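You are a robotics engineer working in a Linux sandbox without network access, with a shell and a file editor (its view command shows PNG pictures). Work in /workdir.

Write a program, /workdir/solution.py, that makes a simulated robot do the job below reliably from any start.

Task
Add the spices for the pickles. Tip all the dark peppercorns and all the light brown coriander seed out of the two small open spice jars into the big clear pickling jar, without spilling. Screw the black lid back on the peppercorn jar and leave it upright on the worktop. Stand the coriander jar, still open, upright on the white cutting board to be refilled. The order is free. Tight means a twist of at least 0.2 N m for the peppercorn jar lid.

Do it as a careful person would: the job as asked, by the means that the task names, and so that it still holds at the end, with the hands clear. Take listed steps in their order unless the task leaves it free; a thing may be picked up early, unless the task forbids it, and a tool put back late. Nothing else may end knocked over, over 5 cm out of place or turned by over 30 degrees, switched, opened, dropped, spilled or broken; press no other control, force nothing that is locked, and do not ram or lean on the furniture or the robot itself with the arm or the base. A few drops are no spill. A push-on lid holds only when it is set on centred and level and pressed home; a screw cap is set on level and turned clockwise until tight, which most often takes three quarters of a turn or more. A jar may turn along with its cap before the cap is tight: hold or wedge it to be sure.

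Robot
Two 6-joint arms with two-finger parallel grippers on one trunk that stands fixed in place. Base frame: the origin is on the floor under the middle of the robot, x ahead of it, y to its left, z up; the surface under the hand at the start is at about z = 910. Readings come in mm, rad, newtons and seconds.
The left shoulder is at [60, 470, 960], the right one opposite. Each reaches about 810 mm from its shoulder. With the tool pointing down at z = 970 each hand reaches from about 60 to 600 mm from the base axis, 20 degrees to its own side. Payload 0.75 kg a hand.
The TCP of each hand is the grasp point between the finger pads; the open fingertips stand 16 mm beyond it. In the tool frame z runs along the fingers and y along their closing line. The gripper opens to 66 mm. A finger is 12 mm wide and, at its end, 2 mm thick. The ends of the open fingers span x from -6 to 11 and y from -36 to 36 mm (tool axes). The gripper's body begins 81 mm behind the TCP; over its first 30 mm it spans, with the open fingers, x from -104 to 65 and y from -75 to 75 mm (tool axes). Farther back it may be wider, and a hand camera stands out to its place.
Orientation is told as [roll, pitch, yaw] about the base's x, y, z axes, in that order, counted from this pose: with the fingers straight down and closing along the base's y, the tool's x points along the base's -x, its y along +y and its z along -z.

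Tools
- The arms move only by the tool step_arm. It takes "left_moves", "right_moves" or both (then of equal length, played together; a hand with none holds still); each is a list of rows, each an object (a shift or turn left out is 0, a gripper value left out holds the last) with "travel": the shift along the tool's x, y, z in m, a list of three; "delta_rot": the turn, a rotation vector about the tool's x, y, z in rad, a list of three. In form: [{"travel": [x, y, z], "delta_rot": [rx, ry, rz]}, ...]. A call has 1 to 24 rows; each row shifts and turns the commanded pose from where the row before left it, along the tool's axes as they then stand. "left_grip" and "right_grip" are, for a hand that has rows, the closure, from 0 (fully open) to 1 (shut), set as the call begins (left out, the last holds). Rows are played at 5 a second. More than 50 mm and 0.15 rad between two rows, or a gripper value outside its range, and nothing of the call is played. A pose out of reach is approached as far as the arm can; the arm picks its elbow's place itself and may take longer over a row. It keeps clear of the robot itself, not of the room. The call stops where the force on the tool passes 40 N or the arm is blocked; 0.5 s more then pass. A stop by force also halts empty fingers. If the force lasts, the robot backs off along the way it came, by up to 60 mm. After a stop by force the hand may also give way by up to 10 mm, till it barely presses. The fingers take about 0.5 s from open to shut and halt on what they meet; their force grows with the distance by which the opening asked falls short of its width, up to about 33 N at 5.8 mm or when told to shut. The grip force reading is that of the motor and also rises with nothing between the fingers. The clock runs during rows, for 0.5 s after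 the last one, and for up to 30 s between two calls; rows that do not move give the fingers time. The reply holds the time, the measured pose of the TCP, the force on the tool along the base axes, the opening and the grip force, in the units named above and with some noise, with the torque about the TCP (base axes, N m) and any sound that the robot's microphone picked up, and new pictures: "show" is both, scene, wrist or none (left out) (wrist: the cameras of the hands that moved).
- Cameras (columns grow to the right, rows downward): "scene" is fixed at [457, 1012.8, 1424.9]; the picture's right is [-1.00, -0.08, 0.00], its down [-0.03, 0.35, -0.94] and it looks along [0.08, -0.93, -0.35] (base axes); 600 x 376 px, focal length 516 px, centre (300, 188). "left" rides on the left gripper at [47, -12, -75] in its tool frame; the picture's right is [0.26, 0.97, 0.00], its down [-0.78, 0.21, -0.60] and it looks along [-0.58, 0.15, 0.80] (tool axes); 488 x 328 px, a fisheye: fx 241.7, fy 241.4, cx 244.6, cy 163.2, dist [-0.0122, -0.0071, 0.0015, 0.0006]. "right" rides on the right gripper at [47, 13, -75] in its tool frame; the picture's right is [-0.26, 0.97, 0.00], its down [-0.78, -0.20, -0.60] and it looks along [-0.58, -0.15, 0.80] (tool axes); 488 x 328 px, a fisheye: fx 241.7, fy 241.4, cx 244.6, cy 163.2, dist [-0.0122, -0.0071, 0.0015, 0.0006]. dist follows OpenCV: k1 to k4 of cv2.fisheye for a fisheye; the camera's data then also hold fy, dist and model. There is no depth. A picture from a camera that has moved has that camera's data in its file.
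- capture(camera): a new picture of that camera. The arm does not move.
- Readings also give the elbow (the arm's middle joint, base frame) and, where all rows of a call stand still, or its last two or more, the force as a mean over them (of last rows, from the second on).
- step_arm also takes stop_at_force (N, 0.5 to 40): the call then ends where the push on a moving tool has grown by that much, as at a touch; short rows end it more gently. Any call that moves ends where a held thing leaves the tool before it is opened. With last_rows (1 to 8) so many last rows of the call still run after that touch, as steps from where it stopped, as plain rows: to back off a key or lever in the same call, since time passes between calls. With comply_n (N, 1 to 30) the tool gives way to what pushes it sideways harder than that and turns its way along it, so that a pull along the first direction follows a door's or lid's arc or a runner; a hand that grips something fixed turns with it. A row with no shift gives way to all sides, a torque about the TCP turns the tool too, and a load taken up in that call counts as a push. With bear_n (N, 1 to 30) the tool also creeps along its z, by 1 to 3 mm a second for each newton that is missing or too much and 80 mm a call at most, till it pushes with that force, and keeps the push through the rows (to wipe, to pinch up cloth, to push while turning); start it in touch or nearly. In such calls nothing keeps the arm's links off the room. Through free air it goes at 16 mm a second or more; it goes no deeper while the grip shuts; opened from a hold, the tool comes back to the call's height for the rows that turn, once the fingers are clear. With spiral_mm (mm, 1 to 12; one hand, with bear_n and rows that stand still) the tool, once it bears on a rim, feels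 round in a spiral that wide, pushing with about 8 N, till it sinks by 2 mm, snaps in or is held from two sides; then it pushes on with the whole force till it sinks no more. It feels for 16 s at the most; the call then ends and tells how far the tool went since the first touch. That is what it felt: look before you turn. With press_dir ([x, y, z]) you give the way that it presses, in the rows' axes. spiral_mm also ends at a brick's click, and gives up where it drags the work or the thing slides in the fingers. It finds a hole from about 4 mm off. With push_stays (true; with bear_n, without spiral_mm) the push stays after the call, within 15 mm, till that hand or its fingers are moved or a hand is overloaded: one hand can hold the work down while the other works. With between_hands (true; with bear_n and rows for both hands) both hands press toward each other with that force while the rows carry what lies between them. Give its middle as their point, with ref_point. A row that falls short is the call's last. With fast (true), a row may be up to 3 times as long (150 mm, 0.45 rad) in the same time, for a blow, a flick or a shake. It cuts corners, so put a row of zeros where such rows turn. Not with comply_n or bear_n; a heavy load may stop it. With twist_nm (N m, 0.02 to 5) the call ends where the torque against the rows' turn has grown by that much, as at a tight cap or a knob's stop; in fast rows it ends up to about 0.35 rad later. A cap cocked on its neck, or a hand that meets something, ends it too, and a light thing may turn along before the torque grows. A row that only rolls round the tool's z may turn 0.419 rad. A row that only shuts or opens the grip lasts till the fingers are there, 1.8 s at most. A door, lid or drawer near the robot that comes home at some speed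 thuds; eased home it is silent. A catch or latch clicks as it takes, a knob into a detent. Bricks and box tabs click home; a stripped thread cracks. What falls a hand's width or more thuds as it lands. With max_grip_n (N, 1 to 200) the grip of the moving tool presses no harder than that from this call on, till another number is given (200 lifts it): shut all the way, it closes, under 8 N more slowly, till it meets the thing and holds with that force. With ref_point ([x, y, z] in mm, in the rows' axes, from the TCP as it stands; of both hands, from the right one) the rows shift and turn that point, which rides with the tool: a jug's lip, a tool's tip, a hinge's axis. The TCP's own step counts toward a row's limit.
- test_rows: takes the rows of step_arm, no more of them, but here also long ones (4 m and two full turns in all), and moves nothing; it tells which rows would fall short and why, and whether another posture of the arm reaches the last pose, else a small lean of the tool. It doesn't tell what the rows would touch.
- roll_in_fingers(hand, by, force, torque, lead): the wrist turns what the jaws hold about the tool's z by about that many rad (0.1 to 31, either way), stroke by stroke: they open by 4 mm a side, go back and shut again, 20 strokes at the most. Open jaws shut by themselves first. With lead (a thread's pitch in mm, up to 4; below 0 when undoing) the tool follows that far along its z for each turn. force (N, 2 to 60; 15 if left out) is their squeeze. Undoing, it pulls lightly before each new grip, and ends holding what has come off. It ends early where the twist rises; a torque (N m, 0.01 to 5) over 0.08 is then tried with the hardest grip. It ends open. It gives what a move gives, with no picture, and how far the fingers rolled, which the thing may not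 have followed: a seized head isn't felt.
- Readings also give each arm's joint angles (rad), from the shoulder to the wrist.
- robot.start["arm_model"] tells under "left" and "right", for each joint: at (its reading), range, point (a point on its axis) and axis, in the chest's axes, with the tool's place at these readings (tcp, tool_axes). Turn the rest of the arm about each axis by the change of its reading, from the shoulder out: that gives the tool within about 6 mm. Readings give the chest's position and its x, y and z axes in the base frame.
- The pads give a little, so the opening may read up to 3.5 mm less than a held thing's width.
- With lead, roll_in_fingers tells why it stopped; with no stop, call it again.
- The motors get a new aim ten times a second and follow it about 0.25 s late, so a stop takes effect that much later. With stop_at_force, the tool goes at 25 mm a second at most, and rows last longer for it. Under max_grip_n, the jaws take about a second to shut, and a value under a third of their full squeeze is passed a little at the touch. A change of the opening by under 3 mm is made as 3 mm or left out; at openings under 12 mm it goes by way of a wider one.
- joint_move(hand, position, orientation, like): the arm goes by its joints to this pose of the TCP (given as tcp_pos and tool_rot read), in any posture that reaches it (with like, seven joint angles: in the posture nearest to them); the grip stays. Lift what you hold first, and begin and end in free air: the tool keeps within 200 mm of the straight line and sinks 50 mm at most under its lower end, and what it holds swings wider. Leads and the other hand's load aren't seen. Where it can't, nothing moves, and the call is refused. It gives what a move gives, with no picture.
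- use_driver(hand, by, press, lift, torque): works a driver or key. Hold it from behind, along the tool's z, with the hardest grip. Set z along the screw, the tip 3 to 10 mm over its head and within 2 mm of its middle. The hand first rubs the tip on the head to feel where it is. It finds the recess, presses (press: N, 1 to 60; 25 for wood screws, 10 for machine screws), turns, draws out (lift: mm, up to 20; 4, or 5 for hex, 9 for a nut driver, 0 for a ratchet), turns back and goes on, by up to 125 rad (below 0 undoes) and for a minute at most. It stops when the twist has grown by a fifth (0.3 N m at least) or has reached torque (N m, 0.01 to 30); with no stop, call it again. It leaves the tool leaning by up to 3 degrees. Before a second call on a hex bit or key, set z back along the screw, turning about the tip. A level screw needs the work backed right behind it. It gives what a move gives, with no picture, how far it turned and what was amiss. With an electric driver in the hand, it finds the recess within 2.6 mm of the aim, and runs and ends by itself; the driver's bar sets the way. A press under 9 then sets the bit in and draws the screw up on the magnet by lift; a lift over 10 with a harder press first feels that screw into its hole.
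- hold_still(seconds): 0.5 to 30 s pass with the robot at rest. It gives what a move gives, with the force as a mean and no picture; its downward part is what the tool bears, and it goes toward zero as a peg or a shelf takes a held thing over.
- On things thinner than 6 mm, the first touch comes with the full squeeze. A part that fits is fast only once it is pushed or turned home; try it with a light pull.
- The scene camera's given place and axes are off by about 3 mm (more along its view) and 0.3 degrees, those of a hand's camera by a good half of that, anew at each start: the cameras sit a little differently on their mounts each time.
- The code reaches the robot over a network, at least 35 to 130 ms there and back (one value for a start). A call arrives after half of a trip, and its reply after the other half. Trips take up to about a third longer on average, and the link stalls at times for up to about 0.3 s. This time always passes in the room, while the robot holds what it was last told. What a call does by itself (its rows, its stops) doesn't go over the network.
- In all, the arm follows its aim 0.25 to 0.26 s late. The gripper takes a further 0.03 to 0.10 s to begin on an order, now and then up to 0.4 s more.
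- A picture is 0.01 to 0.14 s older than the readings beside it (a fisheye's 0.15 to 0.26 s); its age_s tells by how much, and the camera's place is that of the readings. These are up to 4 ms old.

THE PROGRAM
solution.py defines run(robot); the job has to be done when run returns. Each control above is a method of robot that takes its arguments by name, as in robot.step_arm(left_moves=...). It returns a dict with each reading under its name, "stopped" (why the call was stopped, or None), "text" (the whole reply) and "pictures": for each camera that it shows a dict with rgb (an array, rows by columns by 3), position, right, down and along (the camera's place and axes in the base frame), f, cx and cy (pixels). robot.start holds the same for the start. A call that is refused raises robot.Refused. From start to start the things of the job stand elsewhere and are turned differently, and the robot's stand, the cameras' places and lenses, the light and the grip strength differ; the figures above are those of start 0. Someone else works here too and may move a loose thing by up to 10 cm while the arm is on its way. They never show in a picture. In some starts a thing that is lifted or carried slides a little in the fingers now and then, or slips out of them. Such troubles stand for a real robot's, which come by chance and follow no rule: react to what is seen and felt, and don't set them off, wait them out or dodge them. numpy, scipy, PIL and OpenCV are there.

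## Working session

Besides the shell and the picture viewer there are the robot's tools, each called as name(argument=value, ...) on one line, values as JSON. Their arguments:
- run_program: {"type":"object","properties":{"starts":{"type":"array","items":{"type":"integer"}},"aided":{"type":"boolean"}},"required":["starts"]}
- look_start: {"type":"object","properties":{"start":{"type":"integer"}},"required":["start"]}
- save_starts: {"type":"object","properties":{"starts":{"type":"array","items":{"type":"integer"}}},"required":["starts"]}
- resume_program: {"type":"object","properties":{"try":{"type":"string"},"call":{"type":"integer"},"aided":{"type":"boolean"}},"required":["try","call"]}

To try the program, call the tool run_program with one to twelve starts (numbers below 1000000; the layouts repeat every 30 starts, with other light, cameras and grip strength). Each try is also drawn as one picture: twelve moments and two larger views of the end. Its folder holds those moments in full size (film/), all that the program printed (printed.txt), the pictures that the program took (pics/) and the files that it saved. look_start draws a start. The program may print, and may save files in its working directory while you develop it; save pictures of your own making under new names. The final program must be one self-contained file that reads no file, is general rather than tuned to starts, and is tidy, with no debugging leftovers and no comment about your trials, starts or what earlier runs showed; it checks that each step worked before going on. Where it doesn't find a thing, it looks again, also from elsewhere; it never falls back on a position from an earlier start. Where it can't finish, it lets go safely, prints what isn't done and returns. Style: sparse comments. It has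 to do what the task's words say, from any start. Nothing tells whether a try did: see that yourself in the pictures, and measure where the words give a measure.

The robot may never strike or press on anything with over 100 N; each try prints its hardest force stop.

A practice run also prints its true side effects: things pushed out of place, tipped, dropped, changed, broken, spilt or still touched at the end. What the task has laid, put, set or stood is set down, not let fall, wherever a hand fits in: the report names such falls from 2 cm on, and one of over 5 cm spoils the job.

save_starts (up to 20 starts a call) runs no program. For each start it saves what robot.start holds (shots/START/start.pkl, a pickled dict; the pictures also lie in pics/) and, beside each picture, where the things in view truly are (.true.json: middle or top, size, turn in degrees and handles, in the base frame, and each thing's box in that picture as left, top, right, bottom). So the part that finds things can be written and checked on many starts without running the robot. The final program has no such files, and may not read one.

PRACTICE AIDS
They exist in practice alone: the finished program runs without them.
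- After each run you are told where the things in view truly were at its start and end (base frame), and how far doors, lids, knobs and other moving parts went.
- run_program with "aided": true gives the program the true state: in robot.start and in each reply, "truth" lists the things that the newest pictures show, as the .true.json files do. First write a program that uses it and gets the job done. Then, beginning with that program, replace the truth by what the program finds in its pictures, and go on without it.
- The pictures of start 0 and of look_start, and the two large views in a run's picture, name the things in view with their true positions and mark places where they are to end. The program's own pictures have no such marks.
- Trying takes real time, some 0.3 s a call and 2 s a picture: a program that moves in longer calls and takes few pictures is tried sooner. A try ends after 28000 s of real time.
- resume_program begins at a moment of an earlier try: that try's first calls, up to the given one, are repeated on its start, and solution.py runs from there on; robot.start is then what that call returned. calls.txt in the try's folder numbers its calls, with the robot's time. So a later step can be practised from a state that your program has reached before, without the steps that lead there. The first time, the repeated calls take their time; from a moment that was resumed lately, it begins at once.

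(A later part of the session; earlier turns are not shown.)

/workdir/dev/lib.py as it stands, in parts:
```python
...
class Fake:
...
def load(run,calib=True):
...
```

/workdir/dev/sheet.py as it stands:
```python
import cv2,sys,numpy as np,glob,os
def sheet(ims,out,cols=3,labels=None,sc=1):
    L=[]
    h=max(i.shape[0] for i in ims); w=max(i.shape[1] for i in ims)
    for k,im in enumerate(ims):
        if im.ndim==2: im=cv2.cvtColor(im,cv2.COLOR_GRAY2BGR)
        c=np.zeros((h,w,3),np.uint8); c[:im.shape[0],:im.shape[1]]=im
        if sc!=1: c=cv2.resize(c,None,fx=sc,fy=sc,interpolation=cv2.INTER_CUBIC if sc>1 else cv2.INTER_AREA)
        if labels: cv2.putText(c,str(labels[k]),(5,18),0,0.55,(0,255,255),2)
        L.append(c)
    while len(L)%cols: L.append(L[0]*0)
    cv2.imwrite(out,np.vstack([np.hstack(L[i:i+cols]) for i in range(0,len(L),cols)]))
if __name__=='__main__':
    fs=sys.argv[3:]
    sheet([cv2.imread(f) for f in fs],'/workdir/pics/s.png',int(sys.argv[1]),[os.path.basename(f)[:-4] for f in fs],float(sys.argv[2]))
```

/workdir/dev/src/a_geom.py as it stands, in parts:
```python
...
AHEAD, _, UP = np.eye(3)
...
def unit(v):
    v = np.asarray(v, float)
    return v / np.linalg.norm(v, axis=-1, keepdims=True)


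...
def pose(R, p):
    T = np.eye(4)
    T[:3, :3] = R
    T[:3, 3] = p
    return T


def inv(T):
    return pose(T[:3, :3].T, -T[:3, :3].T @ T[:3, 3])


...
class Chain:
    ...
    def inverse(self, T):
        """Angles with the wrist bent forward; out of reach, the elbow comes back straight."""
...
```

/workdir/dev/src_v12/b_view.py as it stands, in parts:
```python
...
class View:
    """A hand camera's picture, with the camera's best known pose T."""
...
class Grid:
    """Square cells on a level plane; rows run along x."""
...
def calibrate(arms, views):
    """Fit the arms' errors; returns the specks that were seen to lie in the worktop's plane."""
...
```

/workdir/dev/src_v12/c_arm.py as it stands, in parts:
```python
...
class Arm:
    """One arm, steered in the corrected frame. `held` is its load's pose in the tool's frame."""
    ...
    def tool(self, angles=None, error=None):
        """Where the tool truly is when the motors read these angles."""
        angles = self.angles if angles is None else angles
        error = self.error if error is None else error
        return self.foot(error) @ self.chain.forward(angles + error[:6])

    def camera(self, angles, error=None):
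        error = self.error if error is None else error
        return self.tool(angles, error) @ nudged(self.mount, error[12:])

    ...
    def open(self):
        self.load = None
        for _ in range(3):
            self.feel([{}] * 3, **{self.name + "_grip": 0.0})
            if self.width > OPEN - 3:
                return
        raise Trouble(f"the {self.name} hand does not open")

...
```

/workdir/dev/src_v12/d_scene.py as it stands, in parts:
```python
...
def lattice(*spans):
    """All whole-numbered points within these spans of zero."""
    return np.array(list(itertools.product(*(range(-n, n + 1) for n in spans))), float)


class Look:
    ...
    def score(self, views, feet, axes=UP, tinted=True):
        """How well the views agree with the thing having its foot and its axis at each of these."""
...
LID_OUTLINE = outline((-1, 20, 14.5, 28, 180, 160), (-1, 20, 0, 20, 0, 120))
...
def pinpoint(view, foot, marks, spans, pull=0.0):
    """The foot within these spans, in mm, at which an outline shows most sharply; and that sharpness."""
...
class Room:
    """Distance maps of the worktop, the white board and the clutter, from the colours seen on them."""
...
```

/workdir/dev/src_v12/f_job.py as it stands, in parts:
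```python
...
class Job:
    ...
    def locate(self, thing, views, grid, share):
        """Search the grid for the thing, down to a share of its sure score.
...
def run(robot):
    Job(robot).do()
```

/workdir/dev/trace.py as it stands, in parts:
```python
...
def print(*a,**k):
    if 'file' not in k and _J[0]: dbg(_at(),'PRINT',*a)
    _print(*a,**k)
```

run_program(starts=[369,399,390,391,394,396,400,404,406,409,413,416])

```text
start 369: the program ran to its end; ended at 620 s after 312 calls; force stops 1, the hardest at 40 N; side effects: none; picture: runs/042_start369/film.png
truly, at the start (base frame, mm): peppercorn jar middle [430.0, 229.0, 956.0], turned 98.0 degrees; pickling jar middle [409.0, 40.0, 1005.0], turned -1.0 degrees; coriander jar middle [427.0, -159.0, 956.0], turned -3.0 degrees; cutting board top [649.0, -310.0, 920.0], turned -90.0 degrees; peppercorn jar lid middle [330.0, 170.0, 917.0], turned -90.0 degrees; kitchen scale tare button middle [574.0, 615.0, 929.0], slid to -0.0 (shut 0.0, open 2.0); pickling cucumber middle [560.0, -287.0, 934.0], turned -132.0 degrees; jar lid middle [600.0, 390.0, 916.0], turned -90.0 degrees; pickling cucumber middle [536.0, -189.0, 935.0], turned -112.0 degrees; pickling cucumber middle [567.0, -205.0, 934.0], turned -113.0 degrees; cutting board middle [649.0, -329.0, 915.0], turned -89.0 degrees
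truly, at the end (base frame, mm): peppercorn jar middle [283.0, 195.0, 956.0], turned 101.0 degrees; pickling jar middle [409.0, 40.0, 1005.0], turned -1.0 degrees; coriander jar middle [606.0, -408.0, 966.0], turned -10.0 degrees; cutting board top [649.0, -310.0, 920.0], turned -90.0 degrees; peppercorn jar lid middle [283.0, 195.0, 999.0], turned -144.0 degrees; pickling cucumber middle [560.0, -287.0, 934.0], turned -132.0 degrees; jar lid middle [600.0, 390.0, 916.0], turned -90.0 degrees; pickling cucumber middle [536.0, -189.0, 935.0], turned -112.0 degrees; pickling cucumber middle [567.0, -205.0, 934.0], turned -113.0 degrees; cutting board middle [649.0, -329.0, 915.0], turned -89.0 degrees
truly, parts that move: kitchen scale tare button slides from 0 (shut) to 2 (open) mm: -0 at the start, -0 to -0 on the way, -0 at the end; top drawer slides from 0 (shut) to 475 (open) mm: 0 at the start, 0 to 0 on the way, 0 at the end; browning dial turns from 0 (shut) to 250 (open) degrees: 0 at the start, 0 to 0 on the way, 0 at the end; cancel button slides from 0 (shut) to 2 (open) mm: -0 at the start, -0 to -0 on the way, -0 at the end; second drawer slides from 0 (shut) to 475 (open) mm: 0 at the start, 0 to 0 on the way, 0 at the end
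Trouble: stopped in row 3 (left hand): the force on the tool passed its limit at 40 N (the readings are from after the stop); the commanded pose is now the measured one
Trouble: the peppercorn jar has been moved
The lid holds a twist of 0.34 N m.
All steps are done.

start 399: the program ran to its end; ended at 546 s after 277 calls; force stops 0; side effects: none; picture: runs/042_start399/film.png
truly, at the start (base frame, mm): peppercorn jar middle [430.0, 229.0, 956.0], turned 98.0 degrees; pickling jar middle [409.0, 40.0, 1005.0], turned -1.0 degrees; coriander jar middle [427.0, -159.0, 956.0], turned -3.0 degrees; cutting board top [649.0, -310.0, 920.0], turned -90.0 degrees; peppercorn jar lid middle [330.0, 170.0, 917.0], turned -90.0 degrees; kitchen scale tare button middle [574.0, 615.0, 929.0], slid to -0.0 (shut 0.0, open 2.0); pickling cucumber middle [560.0, -287.0, 934.0], turned -132.0 degrees; jar lid middle [600.0, 390.0, 916.0], turned -90.0 degrees; pickling cucumber middle [536.0, -189.0, 935.0], turned -112.0 degrees; pickling cucumber middle [567.0, -205.0, 934.0], turned -113.0 degrees; cutting board middle [649.0, -329.0, 915.0], turned -89.0 degrees
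truly, at the end (base frame, mm): peppercorn jar middle [262.0, 262.0, 956.0], turned 94.0 degrees; pickling jar middle [409.0, 40.0, 1005.0], turned -1.0 degrees; coriander jar middle [595.0, -422.0, 966.0], turned 0.0 degrees; cutting board top [649.0, -310.0, 920.0], turned -90.0 degrees; peppercorn jar lid middle [262.0, 262.0, 999.0], turned 97.0 degrees; pickling cucumber middle [560.0, -287.0, 934.0], turned -132.0 degrees; jar lid middle [600.0, 390.0, 916.0], turned -90.0 degrees; top drawer middle [459.0, 478.0, 784.0], slid to 0.0 (shut 0.0, open 475.0); pickling cucumber middle [536.0, -189.0, 935.0], turned -112.0 degrees; pickling cucumber middle [567.0, -205.0, 934.0], turned -113.0 degrees; cutting board middle [649.0, -329.0, 915.0], turned -89.0 degrees; pickling cucumber middle [661.0, -311.0, 935.0], turned -174.0 degrees
truly, parts that move: kitchen scale tare button slides from 0 (shut) to 2 (open) mm: -0 at the start, -0 to -0 on the way, -0 at the end; top drawer slides from 0 (shut) to 475 (open) mm: 0 at the start, 0 to 0 on the way, 0 at the end; browning dial turns from 0 (shut) to 250 (open) degrees: 0 at the start, 0 to 0 on the way, 0 at the end; cancel button slides from 0 (shut) to 2 (open) mm: -0 at the start, -0 to -0 on the way, -0 at the end; second drawer slides from 0 (shut) to 475 (open) mm: 0 at the start, 0 to 0 on the way, 0 at the end
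The lid holds a twist of 0.36 N m.
All steps are done.

start 390: the program ran to its end; ended at 500 s after 256 calls; force stops 0; side effects: none; picture: runs/042_start390/film.png
truly, at the start (base frame, mm): peppercorn jar middle [492.0, 271.0, 956.0], turned 98.0 degrees; pickling jar middle [494.0, 95.0, 1005.0], turned -160.0 degrees; coriander jar middle [398.0, -175.0, 956.0], turned -99.0 degrees; cutting board top [699.0, -310.0, 920.0], turned -90.0 degrees; peppercorn jar lid middle [380.0, 170.0, 917.0], turned -90.0 degrees; kitchen scale tare button middle [624.0, 615.0, 929.0], slid to -0.0 (shut 0.0, open 2.0); pickling cucumber middle [610.0, -287.0, 934.0], turned -132.0 degrees; top drawer middle [509.0, 478.0, 784.0], slid to 0.0 (shut 0.0, open 475.0); jar lid middle [650.0, 390.0, 916.0], turned -90.0 degrees
truly, at the end (base frame, mm): peppercorn jar middle [311.0, 98.0, 956.0], turned 43.0 degrees; pickling jar middle [494.0, 95.0, 1005.0], turned -160.0 degrees; coriander jar middle [639.0, -415.0, 966.0], turned -117.0 degrees; cutting board top [699.0, -310.0, 920.0], turned -90.0 degrees; peppercorn jar lid middle [311.0, 98.0, 999.0], turned -31.0 degrees; pickling cucumber middle [610.0, -287.0, 934.0], turned -132.0 degrees; top drawer middle [509.0, 478.0, 784.0], slid to 0.0 (shut 0.0, open 475.0); jar lid middle [650.0, 390.0, 916.0], turned -90.0 degrees
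truly, parts that move: kitchen scale tare button slides from 0 (shut) to 2 (open) mm: -0 at the start, -0 to -0 on the way, -0 at the end; top drawer slides from 0 (shut) to 475 (open) mm: 0 at the start, 0 to 0 on the way, 0 at the end; wall cupboard light button slides from 0 (shut) to 2 (open) mm: -0 at the start, -0 to -0 on the way, -0 at the end; browning dial turns from 0 (shut) to 250 (open) degrees: 0 at the start, 0 to 0 on the way, 0 at the end; cancel button slides from 0 (shut) to 2 (open) mm: -0 at the start, -0 to -0 on the way, -0 at the end; second drawer slides from 0 (shut) to 475 (open) mm: 0 at the start, 0 to 0 on the way, 0 at the end
The lid holds a twist of 0.33 N m.
All steps are done.

start 391: the program ran to its end; ended at 521 s after 279 calls; force stops 0; side effects: none; picture: runs/042_start391/film.png
truly, at the start (base frame, mm): peppercorn jar middle [438.0, 269.0, 956.0], turned 65.0 degrees; pickling jar middle [408.0, 15.0, 1005.0], turned -177.0 degrees; coriander jar middle [374.0, -153.0, 956.0], turned 25.0 degrees; cutting board top [649.0, -360.0, 920.0], turned -90.0 degrees; pickling cucumber middle [560.0, -337.0, 934.0], turned -132.0 degrees; kitchen scale tare button middle [574.0, 565.0, 929.0], slid to -0.0 (shut 0.0, open 2.0); pickling cucumber middle [536.0, -239.0, 935.0], turned -112.0 degrees; jar lid middle [600.0, 340.0, 916.0], turned -90.0 degrees; pickling cucumber middle [567.0, -255.0, 934.0], turned -113.0 degrees; peppercorn jar lid middle [330.0, 120.0, 917.0], turned -90.0 degrees; cutting board middle [649.0, -379.0, 915.0], turned -89.0 degrees; pickling cucumber middle [661.0, -361.0, 935.0], turned -174.0 degrees
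truly, at the end (base frame, mm): peppercorn jar middle [317.0, 246.0, 956.0], turned 60.0 degrees; pickling jar middle [408.0, 15.0, 1005.0], turned -177.0 degrees; coriander jar middle [592.0, -470.0, 966.0], turned 12.0 degrees; cutting board top [649.0, -360.0, 920.0], turned -90.0 degrees; peppercorn jar lid middle [317.0, 246.0, 999.0], turned -27.0 degrees; pickling cucumber middle [560.0, -337.0, 934.0], turned -132.0 degrees; pickling cucumber middle [536.0, -239.0, 935.0], turned -112.0 degrees; jar lid middle [600.0, 340.0, 916.0], turned -90.0 degrees; pickling cucumber middle [567.0, -255.0, 934.0], turned -113.0 degrees; cutting board middle [649.0, -379.0, 915.0], turned -89.0 degrees; pickling cucumber middle [661.0, -361.0, 935.0], turned -174.0 degrees; pickling cucumber middle [659.0, -313.0, 936.0], turned 173.0 degrees
truly, parts that move: kitchen scale tare button slides from 0 (shut) to 2 (open) mm: -0 at the start, -0 to -0 on the way, -0 at the end; top drawer slides from 0 (shut) to 475 (open) mm: 0 at the start, 0 to 0 on the way, 0 at the end; browning dial turns from 0 (shut) to 250 (open) degrees: 0 at the start, 0 to 0 on the way, 0 at the end; cancel button slides from 0 (shut) to 2 (open) mm: -0 at the start, -0 to -0 on the way, -0 at the end
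The lid holds a twist of 0.97 N m.
All steps are done.

start 394: the program ran to its end; ended at 548 s after 287 calls; force stops 1, the hardest at 40 N; side effects: none; picture: runs/042_start394/film.png
truly, at the start (base frame, mm): peppercorn jar middle [490.0, 182.0, 956.0], turned 95.0 degrees; pickling jar middle [516.0, 13.0, 1005.0], turned -91.0 degrees; coriander jar middle [437.0, -204.0, 956.0], turned -53.0 degrees; cutting board top [749.0, -310.0, 920.0], turned -90.0 degrees; peppercorn jar lid middle [430.0, 170.0, 917.0], turned -90.0 degrees
truly, at the end (base frame, mm): peppercorn jar middle [359.0, 103.0, 956.0], turned 57.0 degrees; pickling jar middle [516.0, 13.0, 1005.0], turned -91.0 degrees; coriander jar middle [698.0, -411.0, 966.0], turned -64.0 degrees; cutting board top [749.0, -310.0, 920.0], turned -90.0 degrees; peppercorn jar lid middle [359.0, 103.0, 999.0], turned -142.0 degrees
truly, parts that move: browning dial turns from 0 (shut) to 250 (open) degrees: 0 at the start, 0 to 0 on the way, 0 at the end; kitchen scale tare button slides from 0 (shut) to 2 (open) mm: -0 at the start, -0 to -0 on the way, -0 at the end; top drawer slides from 0 (shut) to 475 (open) mm: 0 at the start, 0 to 0 on the way, 0 at the end; second drawer slides from 0 (shut) to 475 (open) mm: 0 at the start, 0 to 0 on the way, 0 at the end
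Trouble: stopped in row 1 (left hand): the force on the tool passed its limit at 40 N (the readings are from after the stop); the commanded pose is now the measured one
The lid holds a twist of 0.34 N m.
All steps are done.

start 396: the program ran to its end; ended at 524 s after 265 calls; force stops 0; side effects: none; picture: runs/042_start396/film.png
truly, at the start (base frame, mm): peppercorn jar middle [445.0, 140.0, 956.0], turned -60.0 degrees; pickling jar middle [550.0, -64.0, 1005.0], turned -169.0 degrees; coriander jar middle [540.0, -268.0, 956.0], turned -39.0 degrees; cutting board top [749.0, -460.0, 920.0], turned -90.0 degrees; coriander jar lid middle [405.0, -180.0, 917.0], turned -90.0 degrees; pickling cucumber middle [636.0, -339.0, 935.0], turned -112.0 degrees; pickling cucumber middle [660.0, -437.0, 934.0], turned -132.0 degrees; pickling cucumber middle [667.0, -355.0, 934.0], turned -113.0 degrees
truly, at the end (base frame, mm): peppercorn jar middle [386.0, 141.0, 956.0], turned -56.0 degrees; pickling jar middle [550.0, -64.0, 1005.0], turned -169.0 degrees; coriander jar middle [718.0, -564.0, 966.0], turned -2.0 degrees; cutting board top [749.0, -460.0, 920.0], turned -90.0 degrees; peppercorn jar lid middle [386.0, 141.0, 999.0], turned 116.0 degrees; coriander jar lid middle [405.0, -180.0, 917.0], turned -90.0 degrees; pickling cucumber middle [636.0, -339.0, 935.0], turned -112.0 degrees; pickling cucumber middle [660.0, -437.0, 934.0], turned -132.0 degrees; pickling cucumber middle [667.0, -355.0, 934.0], turned -113.0 degrees
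truly, parts that move: kitchen scale tare button slides from 0 (shut) to 2 (open) mm: -0 at the start, -0 to -0 on the way, -0 at the end; browning dial turns from 0 (shut) to 250 (open) degrees: 0 at the start, 0 to 0 on the way, 0 at the end; second drawer slides from 0 (shut) to 475 (open) mm: 0 at the start, 0 to 0 on the way, 0 at the end; top drawer slides from 0 (shut) to 475 (open) mm: 0 at the start, 0 to 0 on the way, 0 at the end
The lid holds a twist of 0.41 N m.
All steps are done.

start 400: the program ran to its end; ended at 628 s after 316 calls; force stops 0; side effects: none; picture: runs/042_start400/film.png
truly, at the start (base frame, mm): peppercorn jar middle [547.0, 301.0, 956.0], turned -65.0 degrees; pickling jar middle [558.0, 56.0, 1005.0], turned -86.0 degrees; coriander jar middle [452.0, -210.0, 956.0], turned 138.0 degrees; cutting board top [749.0, -360.0, 920.0], turned -90.0 degrees; peppercorn jar lid middle [430.0, 120.0, 917.0], turned -90.0 degrees; pickling cucumber middle [660.0, -337.0, 934.0], turned -132.0 degrees
truly, at the end (base frame, mm): peppercorn jar middle [357.0, 72.0, 956.0], turned -103.0 degrees; pickling jar middle [558.0, 56.0, 1005.0], turned -85.0 degrees; coriander jar middle [704.0, -466.0, 966.0], turned 142.0 degrees; cutting board top [749.0, -360.0, 920.0], turned -90.0 degrees; peppercorn jar lid middle [357.0, 72.0, 999.0], turned -26.0 degrees; pickling cucumber middle [660.0, -337.0, 934.0], turned -132.0 degrees
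truly, parts that move: browning dial turns from 0 (shut) to 250 (open) degrees: 0 at the start, 0 to 0 on the way, 0 at the end; kitchen scale tare button slides from 0 (shut) to 2 (open) mm: -0 at the start, -0 to -0 on the way, -0 at the end; top drawer slides from 0 (shut) to 475 (open) mm: 0 at the start, 0 to 0 on the way, 0 at the end
Trouble: the coriander jar has slipped out of the fingers
The lid holds a twist of 0.34 N m.
All steps are done.

start 404: the program ran to its end; ended at 2586 s after 1149 calls; force stops 0; side effects: none; picture: runs/042_start404/film.png
truly, at the start (base frame, mm): peppercorn jar middle [387.0, 239.0, 956.0], turned 91.0 degrees; pickling jar middle [489.0, 118.0, 1005.0], turned 104.0 degrees; coriander jar middle [476.0, -170.0, 956.0], turned -111.0 degrees; cutting board top [699.0, -310.0, 920.0], turned -90.0 degrees; peppercorn jar lid middle [380.0, 170.0, 917.0], turned -90.0 degrees; pickling cucumber middle [610.0, -287.0, 934.0], turned -132.0 degrees; top drawer middle [509.0, 478.0, 784.0], slid to 0.0 (shut 0.0, open 475.0); jar lid middle [650.0, 390.0, 916.0], turned -90.0 degrees
truly, at the end (base frame, mm): peppercorn jar middle [322.0, 214.0, 956.0], turned 99.0 degrees; pickling jar middle [489.0, 118.0, 1005.0], turned 104.0 degrees; coriander jar middle [636.0, -418.0, 966.0], turned -92.0 degrees; cutting board top [699.0, -310.0, 920.0], turned -90.0 degrees; peppercorn jar lid middle [408.0, 273.0, 917.0], turned 156.0 degrees; kitchen scale tare button middle [624.0, 615.0, 929.0], slid to -0.0 (shut 0.0, open 2.0); pickling cucumber middle [610.0, -287.0, 934.0], turned -132.0 degrees; jar lid middle [650.0, 390.0, 916.0], turned -90.0 degrees
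truly, parts that move: top drawer slides from 0 (shut) to 475 (open) mm: 0 at the start, 0 to 0 on the way, 0 at the end; kitchen scale tare button slides from 0 (shut) to 2 (open) mm: -0 at the start, -0 to -0 on the way, -0 at the end; browning dial turns from 0 (shut) to 250 (open) degrees: 0 at the start, 0 to 0 on the way, 0 at the end; cancel button slides from 0 (shut) to 2 (open) mm: -0 at the start, -0 to -0 on the way, -0 at the end; second drawer slides from 0 (shut) to 475 (open) mm: 0 at the start, 0 to 0 on the way, 0 at the end
Trouble: the black lid could not be gripped
Trouble: the black lid could not be gripped
Trouble: the black lid could not be gripped
Trouble: the black lid could not be gripped
Trouble: the black lid could not be gripped
Trouble: the black lid could not be gripped
Trouble: the black lid could not be gripped
Trouble: the black lid could not be gripped
Trouble: the black lid could not be gripped
Trouble: the black lid could not be gripped
Not done: screw the lid on the peppercorn jar.

start 406: the program ran to its end; ended at 524 s after 276 calls; force stops 0; side effects: none; picture: runs/042_start406/film.png
truly, at the start (base frame, mm): peppercorn jar middle [426.0, 324.0, 956.0], turned 52.0 degrees; pickling jar middle [463.0, 87.0, 1005.0], turned 96.0 degrees; coriander jar middle [391.0, -109.0, 956.0], turned -179.0 degrees; cutting board top [699.0, -260.0, 920.0], turned -90.0 degrees; peppercorn jar lid middle [380.0, 220.0, 917.0], turned -90.0 degrees; jar lid middle [650.0, 440.0, 916.0], turned -90.0 degrees; top drawer middle [509.0, 528.0, 784.0], slid to 0.0 (shut 0.0, open 475.0); pickling cucumber middle [610.0, -237.0, 934.0], turned -132.0 degrees
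truly, at the end (base frame, mm): peppercorn jar middle [322.0, 163.0, 956.0], turned 25.0 degrees; pickling jar middle [463.0, 87.0, 1005.0], turned 96.0 degrees; coriander jar middle [637.0, -369.0, 966.0], turned 158.0 degrees; peppercorn jar lid middle [322.0, 163.0, 999.0], turned 14.0 degrees; jar lid middle [650.0, 440.0, 916.0], turned -90.0 degrees; pickling cucumber middle [610.0, -237.0, 934.0], turned -132.0 degrees
truly, parts that move: top drawer slides from 0 (shut) to 475 (open) mm: 0 at the start, 0 to 0 on the way, 0 at the end; kitchen scale tare button slides from 0 (shut) to 2 (open) mm: -0 at the start, -0 to -0 on the way, -0 at the end; second drawer slides from 0 (shut) to 475 (open) mm: 0 at the start, 0 to 0 on the way, 0 at the end
The lid holds a twist of 0.49 N m.
All steps are done.

start 409: the program ran to its end; ended at 601 s after 325 calls; force stops 0; side effects: none; picture: runs/042_start409/film.png
truly, at the start (base frame, mm): peppercorn jar middle [432.0, 358.0, 956.0], turned -71.0 degrees; pickling jar middle [466.0, 102.0, 1005.0], turned -163.0 degrees; coriander jar middle [372.0, -87.0, 956.0], turned 1.0 degrees; peppercorn jar lid middle [380.0, 220.0, 917.0], turned -90.0 degrees; jar lid middle [650.0, 440.0, 916.0], turned -90.0 degrees; top drawer middle [509.0, 528.0, 784.0], slid to 0.0 (shut 0.0, open 475.0); pickling cucumber middle [610.0, -237.0, 934.0], turned -132.0 degrees
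truly, at the end (base frame, mm): peppercorn jar middle [318.0, -106.0, 956.0], turned -117.0 degrees; pickling jar middle [466.0, 102.0, 1005.0], turned -162.0 degrees; coriander jar middle [650.0, -366.0, 966.0], turned -33.0 degrees; cutting board top [699.0, -260.0, 920.0], turned -90.0 degrees; peppercorn jar lid middle [318.0, -106.0, 999.0], turned -155.0 degrees; jar lid middle [650.0, 440.0, 916.0], turned -90.0 degrees
truly, parts that move: top drawer slides from 0 (shut) to 475 (open) mm: 0 at the start, 0 to 0 on the way, 0 at the end; kitchen scale tare button slides from 0 (shut) to 2 (open) mm: -0 at the start, -0 to -0 on the way, -0 at the end; browning dial turns from 0 (shut) to 250 (open) degrees: 0 at the start, 0 to 0 on the way, 0 at the end; second drawer slides from 0 (shut) to 475 (open) mm: 0 at the start, 0 to 0 on the way, 0 at the end
Trouble: stopped in row 5 (right hand): the held thing left the tool; the commanded pose is now the measured one
The lid holds a twist of 0.70 N m.
All steps are done.

start 413: the program ran to its end; ended at 684 s after 360 calls; force stops 0; side effects: none; picture: runs/042_start413/film.png
truly, at the start (base frame, mm): peppercorn jar middle [377.0, 297.0, 956.0], turned 136.0 degrees; pickling jar middle [500.0, 172.0, 1005.0], turned 78.0 degrees; coriander jar middle [517.0, 58.0, 956.0], turned -84.0 degrees; cutting board top [699.0, -260.0, 920.0], turned -90.0 degrees; peppercorn jar lid middle [380.0, 220.0, 917.0], turned -90.0 degrees; jar lid middle [650.0, 440.0, 916.0], turned -90.0 degrees; top drawer middle [509.0, 528.0, 784.0], slid to 0.0 (shut 0.0, open 475.0); pickling cucumber middle [610.0, -237.0, 934.0], turned -132.0 degrees
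truly, at the end (base frame, mm): peppercorn jar middle [334.0, 229.0, 956.0], turned 108.0 degrees; pickling jar middle [500.0, 172.0, 1005.0], turned 78.0 degrees; coriander jar middle [648.0, -357.0, 966.0], turned -95.0 degrees; cutting board top [699.0, -260.0, 920.0], turned -90.0 degrees; peppercorn jar lid middle [334.0, 229.0, 999.0], turned -55.0 degrees; jar lid middle [650.0, 440.0, 916.0], turned -90.0 degrees; pickling cucumber middle [610.0, -237.0, 934.0], turned -132.0 degrees
truly, parts that move: top drawer slides from 0 (shut) to 475 (open) mm: 0 at the start, 0 to 0 on the way, 0 at the end; kitchen scale tare button slides from 0 (shut) to 2 (open) mm: -0 at the start, -0 to -0 on the way, -0 at the end; second drawer slides from 0 (shut) to 475 (open) mm: 0 at the start, 0 to 0 on the way, 0 at the end
Trouble: the coriander jar has been moved
The lid holds a twist of 0.47 N m.
All steps are done.

start 416: the program ran to its end; ended at 577 s after 287 calls; force stops 0; side effects: none; picture: runs/042_start416/film.png
truly, at the start (base frame, mm): peppercorn jar middle [316.0, 126.0, 956.0], turned 77.0 degrees; pickling jar middle [451.0, -8.0, 1005.0], turned 97.0 degrees; coriander jar middle [378.0, -310.0, 956.0], turned -160.0 degrees; cutting board top [649.0, -460.0, 920.0], turned -90.0 degrees; pickling cucumber middle [560.0, -437.0, 934.0], turned -132.0 degrees; pickling cucumber middle [536.0, -339.0, 935.0], turned -112.0 degrees; kitchen scale tare button middle [574.0, 465.0, 929.0], slid to -0.0 (shut 0.0, open 2.0); pickling cucumber middle [567.0, -355.0, 934.0], turned -113.0 degrees; coriander jar lid middle [305.0, -180.0, 917.0], turned -90.0 degrees; cutting board middle [649.0, -479.0, 915.0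], turned -89.0 degrees; pickling cucumber middle [661.0, -461.0, 935.0], turned -174.0 degrees; pickling cucumber middle [659.0, -413.0, 936.0], turned 173.0 degrees; kitchen scale middle [660.0, 520.0, 919.0], turned -90.0 degrees; pickling cucumber middle [673.0, -375.0, 936.0], turned 166.0 degrees; jar lid middle [600.0, 240.0, 916.0], turned -90.0 degrees
truly, at the end (base frame, mm): peppercorn jar middle [343.0, 136.0, 956.0], turned 81.0 degrees; pickling jar middle [451.0, -8.0, 1005.0], turned 97.0 degrees; coriander jar middle [608.0, -561.0, 966.0], turned -152.0 degrees; cutting board top [649.0, -460.0, 920.0], turned -90.0 degrees; pickling cucumber middle [560.0, -437.0, 934.0], turned -132.0 degrees; pickling cucumber middle [536.0, -339.0, 935.0], turned -112.0 degrees; kitchen scale tare button middle [574.0, 465.0, 929.0], slid to -0.0 (shut 0.0, open 2.0); pickling cucumber middle [567.0, -355.0, 934.0], turned -113.0 degrees; peppercorn jar lid middle [343.0, 136.0, 999.0], turned -154.0 degrees; coriander jar lid middle [305.0, -180.0, 917.0], turned -90.0 degrees; cutting board middle [649.0, -479.0, 915.0], turned -89.0 degrees; pickling cucumber middle [661.0, -461.0, 935.0], turned -174.0 degrees; pickling cucumber middle [659.0, -413.0, 936.0], turned 173.0 degrees; pickling cucumber middle [673.0, -375.0, 936.0], turned 166.0 degrees; kitchen scale middle [660.0, 520.0, 919.0], turned -90.0 degrees
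truly, parts that move: kitchen scale tare button slides from 0 (shut) to 2 (open) mm: -0 at the start, -0 to -0 on the way, -0 at the end; top drawer slides from 0 (shut) to 475 (open) mm: 0 at the start, 0 to 0 on the way, 0 at the end; browning dial turns from 0 (shut) to 250 (open) degrees: 0 at the start, 0 to 0 on the way, 0 at the end
The lid holds a twist of 0.43 N m.
All steps are done.
```

```bash
cd /workdir; cat dev/t99.py; ls runs/042_start404/pics | sed -n 1,140p | tr '\n' ' '; sed -n 150,330p runs/042_start404/calls.txt | cut -c1-110
```

```text
import sys,cv2,glob,numpy as np
ims=[]
for k in sys.argv[2:]:
    f=glob.glob('/workdir/runs/%s/pics/%03d_*.png'%(sys.argv[1],int(k)))[0]; im=(255*(cv2.imread(f)/255.)**.75).astype(np.uint8); cv2.putText(im,f.split('/')[-1],(5,20),0,.6,(0,255,0),2); ims.append(im)
while len(ims)%3: ims.append(0*ims[0])
cv2.imwrite('/workdir/pics/s.png',np.vstack([np.hstack(ims[i:i+3]) for i in range(0,len(ims),3)]))
000_left.json 000_left.png 000_right.json 000_right.png 000_scene.json 000_scene.png 001_left.json 001_left.png 003_left.json 003_left.png 006_left.json 006_left.png 011_left.json 011_left.png 013_left.json 013_left.png 016_left.json 016_left.png 020_left.json 020_left.png 023_left.json 023_left.png 025_left.json 025_left.png 028_right.json 028_right.png 030_right.json 030_right.png 033_right.json 033_right.png 038_right.json 038_right.png 040_right.json 040_right.png 043_right.json 043_right.png 047_right.json 047_right.png 050_right.json 050_right.png 052_right.json 052_right.png 057_left.json 057_left.png 062_left.json 062_left.png 066_left.json 066_left.png 072_right.json 072_right.png 078_left.json 078_left.png 079_right.json 079_right.png 090_left.json 090_left.png 092_left.json 092_left.png 094_left.json 094_left.png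 1000_left.json 1000_left.png 1002_left.json 1002_left.png 1004_left.json 1004_left.png 1007_left.json 1007_left.png 1009_left.json 1009_left.png 100_left.json 100_left.png 1018_left.json 1018_left.png 1020_left.json 1020_left.png 1023_left.json 1023_left.png 1026_left.json 1026_left.png 1028_left.json 1028_left.png 1030_left.json 1030_left.png 1032_left.json 1032_left.png 1034_left.json 1034_left.png 1036_left.json 1036_left.png 1039_left.json 1039_left.png 1041_left.json 1041_left.png 1043_left.json 1043_left.png 1045_right.json 1045_right.png 1047_right.json 1047_right.png 1049_right.json 1049_right.png 1051_right.json 1051_right.png 1053_right.json 1053_right.png 1055_right.json 1055_right.png 1058_right.json 1058_right.png 1060_right.json 1060_right.png 1062_right.json 1062_right.png 1066_right.json 1066_right.png 1071_right.json 1071_right.png 1075_right.json 1075_right.png 1079_left.json 1079_left.png 1082_left.json 1082_left.png 1084_left.json 1084_left.png 1086_left.json 1086_left.png 1088_left.json 1088_left.png 108_left.json 108_left.png 1090_left.json 1090_left.png 1092_left.json 1092_left.png 1094_left.json 1094_left.png 1096_left.json 1096_left.png 150 348.8 s step_arm
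151 349.9 s step_arm
152 351.3 s step_arm
153 352.7 s step_arm
154 354.4 s step_arm
155 355.2 s step_arm
156 360.8 s step_arm
157 362.6 s step_arm
158 363.3 s step_arm
159 366.2 s step_arm
160 366.9 s step_arm
161 372.6 s step_arm
162 373.8 s step_arm
163 375.1 s step_arm
164 375.8 s step_arm
165 376.6 s step_arm
166 378.4 s step_arm
167 379.2 s step_arm
168 380.6 s step_arm
169 382.1 s step_arm
170 389.9 s step_arm
171 393.4 s step_arm
172 394.2 s step_arm
173 395.4 s step_arm
174 396.5 s step_arm
175 397.9 s step_arm
176 399.1 s step_arm
177 400.2 s step_arm
178 401.5 s step_arm
179 402.8 s step_arm
180 404.6 s step_arm
181 405.4 s step_arm
182 410.3 s step_arm
183 411.0 s step_arm
184 416.5 s step_arm
185 418.6 s step_arm
186 419.4 s step_arm
187 420.2 s step_arm
188 422.0 s step_arm
189 423.3 s step_arm
190 424.5 s step_arm
191 425.3 s step_arm
192 426.7 s step_arm
193 428.1 s step_arm
194 430.6 s step_arm
195 431.4 s step_arm
196 432.6 s step_arm
197 433.9 s step_arm
198 435.3 s step_arm
199 436.6 s step_arm
200 438.5 s step_arm
201 439.2 s step_arm
202 444.9 s step_arm
203 447.2 s step_arm
204 452.6 s step_arm
205 453.4 s step_arm
206 454.1 s step_arm
207 459.6 s step_arm
208 460.5 s step_arm
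209 461.7 s step_arm
210 462.8 s step_arm
211 463.6 s step_arm
212 464.4 s step_arm
213 466.2 s step_arm
214 467.3 s step_arm
215 468.1 s step_arm
216 468.9 s step_arm
217 470.1 s step_arm
218 471.2 s step_arm
219 472.4 s step_arm
220 473.5 s step_arm
221 474.9 s step_arm
222 475.7 s step_arm
223 478.1 s step_arm
224 478.9 s step_arm
225 483.1 s step_arm
226 484.2 s step_arm
227 485.0 s step_arm
228 489.4 s step_arm
229 490.1 s step_arm
230 493.4 s step_arm
231 494.2 s step_arm
232 496.2 s step_arm
233 497.1 s step_arm
234 502.8 s step_arm
235 503.5 s step_arm
236 507.8 s step_arm
237 508.6 s step_arm
238 511.8 s step_arm
239 512.5 s step_arm
240 514.5 s step_arm
241 515.3 s step_arm
242 521.0 s step_arm
243 521.8 s step_arm
244 526.1 s step_arm
245 526.9 s step_arm
246 530.0 s step_arm
247 530.9 s step_arm
248 533.0 s step_arm
249 533.7 s step_arm
250 539.4 s step_arm
251 540.1 s step_arm
252 541.2 s hold_still
253 542.3 s hold_still
254 546.7 s step_arm
255 548.2 s step_arm
256 550.0 s step_arm
257 555.4 s step_arm
258 559.5 s step_arm
259 562.6 s step_arm
260 563.3 s step_arm
261 566.6 s step_arm
262 567.4 s step_arm
263 572.8 s step_arm
264 573.5 s step_arm
265 574.3 s step_arm
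266 579.8 s step_arm
267 580.5 s step_arm
268 583.9 s step_arm
269 584.6 s step_arm
270 590.0 s step_arm
271 590.8 s step_arm
272 591.5 s step_arm
273 596.9 s step_arm
274 598.3 s step_arm
275 599.0 s step_arm
276 601.0 s step_arm
277 601.8 s step_arm
278 604.3 s step_arm
279 605.1 s step_arm
280 610.5 s step_arm
281 611.6 s step_arm
282 612.4 s step_arm
283 617.2 s step_arm
284 618.0 s step_arm
285 619.6 s step_arm
286 620.3 s step_arm
287 624.3 s step_arm
288 625.1 s step_arm
289 628.8 s step_arm
290 629.6 s step_arm
291 634.8 s step_arm
292 635.5 s step_arm
293 640.9 s step_arm
294 641.9 s step_arm
295 642.6 s step_arm
296 644.8 s step_arm
297 645.6 s step_arm
298 648.1 s step_arm
299 648.9 s step_arm
300 654.3 s step_arm
301 655.5 s step_arm
302 656.2 s step_arm
303 660.6 s step_arm
304 661.4 s step_arm
305 663.1 s step_arm
306 663.9 s step_arm
307 668.3 s step_arm
308 682.3 s step_arm
309 683.0 s step_arm
310 683.8 s step_arm
311 689.3 s step_arm
312 690.3 s step_arm
313 691.5 s step_arm
314 692.6 s step_arm
315 693.4 s step_arm
316 694.2 s step_arm
317 696.0 s step_arm
318 697.2 s step_arm
319 698.6 s step_arm
320 699.3 s step_arm
321 700.1 s step_arm
322 701.3 s step_arm
323 702.7 s step_arm
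324 703.4 s step_arm
325 705.9 s step_arm
326 706.6 s step_arm
327 710.9 s step_arm
328 712.0 s step_arm
329 712.8 s step_arm
330 717.1 s step_arm
```

View /workdir/runs/042_start404/film.png

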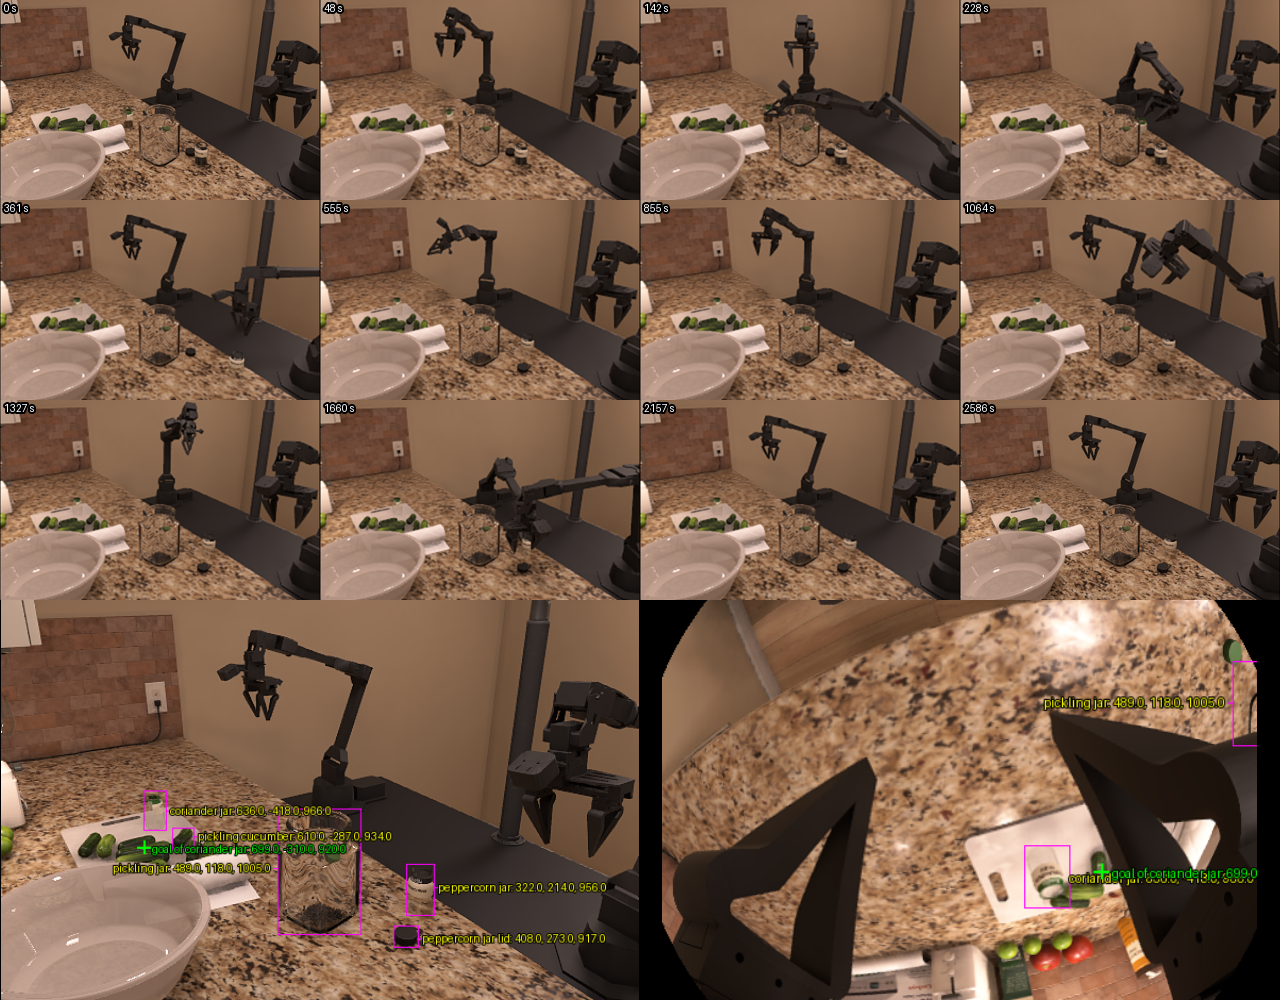

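save_starts(starts=[404,394])

```text
shots/404: start.pkl, pics/000_scene.true.json, pics/000_right.true.json, pics/000_left.true.json
shots/394: start.pkl, pics/000_scene.true.json, pics/000_right.true.json, pics/000_left.true.json
```

```bash
cd /workdir/dev; export OMP_NUM_THREADS=1; ls ../runs/042_start404/pics | grep png | sort -n | awk -F_ '$1>150 && $1<335' | tr '\n' ' '; cat > t112.py <<'EOF'
exec(open('lib.py').read())
import lib
def load_plain(run,upto=340):
    st=pickle.load(open('/workdir/shots/%s/start.pkl'%run.split('start')[1],'rb'))
    arms=[Arm(Fake(st),h) for h in('left','right')]; V=[]
    for f in sorted(glob.glob(f'/workdir/runs/{run}/pics/*.png'),key=lambda f:int(f.split('/')[-1].split('_')[0]))[3:]:
        k=int(f.split('/')[-1].split('_')[0])
        if k>upto: break
        p=json.load(open(f[:-3]+'json')); p['rgb']=cv2.imread(f)[...,::-1]; a=arms['right' in f.split('/')[-1]]
        u,_,vt=np.linalg.svd(np.column_stack([p[k] for k in('right','down','along')]))
        v=View(p,a,a.chain.inverse(pose(u@vt,p['position'])@inv(a.mount))); v.call=k; V.append(v)
    sp=calibrate(arms,V[:18])
    for v in V[18:]: v.T=v.arm.camera(v.angles)
    J=Job(Fake(st)); J.arms[:]=arms; J.plan.room=Room(V[:18],sp)
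    for th in J.things[:5]: J.locate(th,V[:18],Grid((200,-680),(760,560),4.0),0.55)
    return J,V
J,V=load_plain('042_start404')
for v in V[18:]:
    if v.call<150: continue
    T=v.arm.tool(v.angles)
    out=''
    if v.arm.name=='left' and v.call>155:
        f=np.array([380,170,910.]) if v.call<176 else np.array([408,273,910.])
        th=J.lid; ahead = unit((f - v.T[:3, 3]) * [1, 1, 0])
        shifts = lattice(5, 10, 3) @ [2 * ahead, np.cross(UP, ahead), 0.8 * UP]
        sc=th.standing.score([v],f+shifts); b=np.argmax(sc-0.004*np.linalg.norm(shifts,axis=1))
        ft,sh=pinpoint(v,f+shifts[b]*[1,1,0],LID_OUTLINE,(6,6,4))
        out=f'score {sc[b]:.2f} shift {shifts[b]} pin {ft} sharp {sh:.2f}'
    print(v.call,v.arm.name,T[:3,3],T[:3,2],out)
EOF
timeout 500 python3 t112.py
```

```text
152_left.png 157_right.png 161_left.png 162_right.png 172_left.png 174_left.png 177_left.png 182_left.png 188_left.png 192_left.png 194_left.png 198_left.png 201_left.png 207_left.png 217_left.png 219_left.png 222_left.png 228_left.png 232_left.png 238_left.png 244_right.png 249_right.png 253_right.png 263_left.png 266_left.png 268_left.png 270_left.png 273_left.png 275_left.png 277_left.png 279_left.png 281_left.png 283_left.png 286_left.png 288_left.png 290_left.png 292_left.png 302_left.png 304_left.png 307_left.png 309_left.png 311_left.png 315_left.png 318_left.png 320_left.png 322_left.png 325_left.png 328_left.png 330_left.png 332_right.png 334_right.png 152 left [390.46 247.82 963.14] [ 0.65 -0.68 -0.35] 
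157 right [ 329.02 -117.93 1197.53] [ 0.22  0.3  -0.93] 
161 left [ 453.85   84.94 1186.06] [ 0.48 -0.86 -0.17] score 0.00 shift [0. 0. 0.] pin [373.84 177.75 905.  ] sharp 0.00
162 right [ 328.99 -117.22 1197.33] [ 0.22  0.3  -0.93] 
172 left [ 496.19  108.02 1202.81] [ 0.48 -0.88 -0.05] score 0.00 shift [0. 0. 0.] pin [373.42 162.61 905.  ] sharp 0.00
174 left [ 453.86   83.5  1181.22] [ 0.47 -0.87 -0.18] score 0.00 shift [0. 0. 0.] pin [373.76 177.68 905.  ] sharp 0.00
177 left [ 476.04  158.43 1185.21] [ 0.47 -0.86 -0.17] score 0.00 shift [0. 0. 0.] pin [399.07 277.27 905.  ] sharp 0.00
182 left [ 329.56  359.53 1004.4 ] [ 0.93  0.09 -0.34] score 0.00 shift [0. 0. 0.] pin [415.12 277.46 911.5 ] sharp 0.27
188 left [264.13 353.88 983.08] [ 0.94  0.09 -0.34] score 0.10 shift [-10.01  -6.7   -2.4 ] pin [401.04 267.73 905.75] sharp 0.12
192 left [ 289.75  281.24 1039.48] [-0.02  0.03 -1.  ] score 0.08 shift [-1.55 -8.86  2.4 ] pin [410.03 259.71 905.  ] sharp 0.08
194 left [ 204.51  424.86 1093.83] [-0.01  0.01 -1.  ] score 0.11 shift [-2.13 -3.39  2.4 ] pin [415.28 271.26 912.  ] sharp 0.17
198 left [350.52 195.46 989.29] [ 0.42 -0.21 -0.88] score 0.12 shift [-4.52 -6.6  -0.8 ] pin [396.49 268.16 908.  ] sharp 0.07
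201 left [377.58 181.89 927.84] [ 0.43 -0.21 -0.88] score 0.00 shift [0. 0. 0.] pin [406.22 279.36 913.5 ] sharp 0.15
207 left [412.5  281.37 961.73] [-0.38 -0.28 -0.88] score 0.19 shift [0.97 5.3  2.4 ] pin [409.88 271.76 912.  ] sharp 0.13
217 left [438.65 303.06 983.41] [-0.38 -0.27 -0.88] score 0.48 shift [ 1.83  9.83 -1.6 ] pin [410.65 283.77 913.25] sharp 0.65
219 left [ 205.74  424.48 1094.03] [-0.02  0.01 -1.  ] score 0.43 shift [ 3.08  8.69 -2.4 ] pin [412.51 281.15 905.75] sharp 0.49
222 left [261.82 355.84 985.83] [ 0.94  0.09 -0.34] score 0.42 shift [ 6.42  8.65 -0.8 ] pin [409.49 282.48 910.25] sharp 0.38
228 left [328.14 359.57 963.02] [ 0.93  0.1  -0.34] score 0.37 shift [ 5.52  8.58 -0.8 ] pin [408.14 282.83 910.  ] sharp 0.40
232 left [ 328.14  216.17 1007.  ] [ 0.81 -0.49 -0.33] score 0.52 shift [ 0.64 10.18  0.  ] pin [408.55 283.67 910.25] sharp 0.72
238 left [271.07 249.74 988.91] [ 0.81 -0.49 -0.33] score 0.43 shift [0.53 9.99 0.8 ] pin [410.04 284.23 910.25] sharp 0.44
244 right [ 276.98   48.1  1021.45] [ 0.14  0.33 -0.93] 
249 right [279.64 149.78 978.17] [ 0.66  0.74 -0.09] 
253 right [325.18 203.54 972.45] [ 0.67  0.74 -0.09] 
263 left [ 291.27  352.2  1041.11] [-0.03  0.   -1.  ] score 0.54 shift [ 2.68  8.82 -0.8 ] pin [412.36 281.82 907.25] sharp 0.67
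266 left [412.23 282.28 999.01] [ 0.    0.01 -1.  ] score 0.39 shift [ 0.92 10.4  -1.6 ] pin [410.37 282.1  915.  ] sharp 0.34
268 left [ 296.23  357.07 1043.34] [-0.03  0.01 -1.  ] score 0.54 shift [ 3.42  9.61 -1.6 ] pin [412.29 281.58 906.75] sharp 0.67
270 left [ 413.29  421.18 1042.04] [-0.    0.04 -1.  ] score 0.58 shift [ 2.53  8.16 -1.6 ] pin [410.57 280.66 908.25] sharp 0.69
273 left [ 323.81  438.24 1087.52] [-0.01  0.03 -1.  ] score 0.53 shift [ 2.84  8.77 -0.8 ] pin [412.9  278.63 905.25] sharp 0.63
275 left [ 411.71  282.63 1000.43] [ 0.  0. -1.] score 0.40 shift [ 1.06 10.39 -2.4 ] pin [410.46 282.31 915.  ] sharp 0.33
277 left [ 295.6   357.1  1043.29] [-0.02  0.01 -1.  ] score 0.54 shift [ 2.88  8.76 -1.6 ] pin [412.45 282.06 907.25] sharp 0.68
279 left [ 413.42  421.03 1042.32] [ 0.    0.04 -1.  ] score 0.58 shift [ 2.54  8.16 -1.6 ] pin [410.59 280.41 908.  ] sharp 0.69
281 left [ 323.14  437.82 1087.93] [-0.01  0.03 -1.  ] score 0.53 shift [ 2.8   8.78 -1.6 ] pin [412.46 279.28 905.  ] sharp 0.63
283 left [411.   282.81 999.82] [ 0.  0. -1.] score 0.40 shift [ 1.24 10.37 -1.6 ] pin [410.31 282.73 915.  ] sharp 0.35
286 left [ 295.    357.74 1043.16] [-0.03  0.02 -1.  ] score 0.54 shift [ 2.89  8.75 -0.8 ] pin [412.79 281.6  907.  ] sharp 0.67
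288 left [ 411.77  421.74 1042.61] [ 0.    0.04 -1.  ] score 0.58 shift [ 2.45  8.18 -1.6 ] pin [409.93 281.39 909.25] sharp 0.69
290 left [ 321.43  438.13 1088.24] [-0.01  0.02 -1.  ] score 0.55 shift [ 2.76  8.8  -1.6 ] pin [412.22 279.16 905.25] sharp 0.62
292 left [ 411.29  282.65 1000.41] [ 0.01  0.   -1.  ] score 0.40 shift [ 1.21 10.37 -2.4 ] pin [410.04 282.71 915.  ] sharp 0.33
302 left [ 237.81  311.68 1091.44] [-0.02  0.02 -1.  ] score 0.54 shift [ 2.77  9.61 -1.6 ] pin [411.13 283.04 908.5 ] sharp 0.60
304 left [ 368.31  339.24 1089.52] [ 0.    0.03 -1.  ] score 0.49 shift [ 1.8   9.26 -0.8 ] pin [410.26 282.46 909.25] sharp 0.69
307 left [ 191.48  187.12 1089.52] [-0.03 -0.   -1.  ] score 0.46 shift [0.2  9.85 0.8 ] pin [412.29 284.72 906.75] sharp 0.50
309 left [ 301.62  481.95 1155.65] [ 0.    0.11 -0.99] score 0.39 shift [ 1.61  9.08 -0.8 ] pin [411.23 279.84 905.  ] sharp 0.49
311 left [ 359.34  359.43 1206.59] [ 0.15  0.09 -0.99] score 0.48 shift [0.35 9.43 0.8 ] pin [409.01 283.73 912.25] sharp 0.51
315 left [ 234.21  571.91 1316.15] [ 0.5  -0.01 -0.86] score 0.37 shift [ 0.88  9.96 -1.6 ] pin [411.13 280.84 906.  ] sharp 0.39
318 left [ 419.37  269.9  1255.37] [ 0.63 -0.11 -0.77] score 0.44 shift [ 1.1  11.13  2.4 ] pin [408.66 283.34 914.  ] sharp 0.31
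320 left [ 337.45  127.51 1274.57] [ 0.49 -0.4  -0.77] score 0.38 shift [-0.51  5.63  1.6 ] pin [408.38 281.42 914.75] sharp 0.33
322 left [ 305.88  267.76 1318.41] [ 0.64  0.11 -0.76] score 0.38 shift [-0.44  7.27  0.8 ] pin [407.49 282.82 914.75] sharp 0.35
325 left [ 197.2    76.07 1244.66] [ 0.25 -0.43 -0.87] score 0.45 shift [-0.05  6.4   2.4 ] pin [411.8  284.92 905.25] sharp 0.47
328 left [ 380.34  230.55 1245.58] [-0.12 -0.63 -0.77] score 0.00 shift [0. 0. 0.] pin [400.71 278.38 905.25] sharp 0.09
330 left [ 331.4   262.43 1306.72] [ 0.11 -0.64 -0.76] score 0.29 shift [-1.54  9.09 -1.6 ] pin [407.92 283.38 914.  ] sharp 0.29
332 right [ 300.7  -465.81 1158.88] [ 0.03  0.08 -1.  ] 
334 right [ 356.97 -322.9  1208.99] [ 0.15 -0.08 -0.99] 
336 right [ 230.12 -539.14 1318.06] [ 0.51  0.02 -0.86] 
339 right [ 414.88 -232.71 1260.16] [ 0.63  0.11 -0.77] 
```

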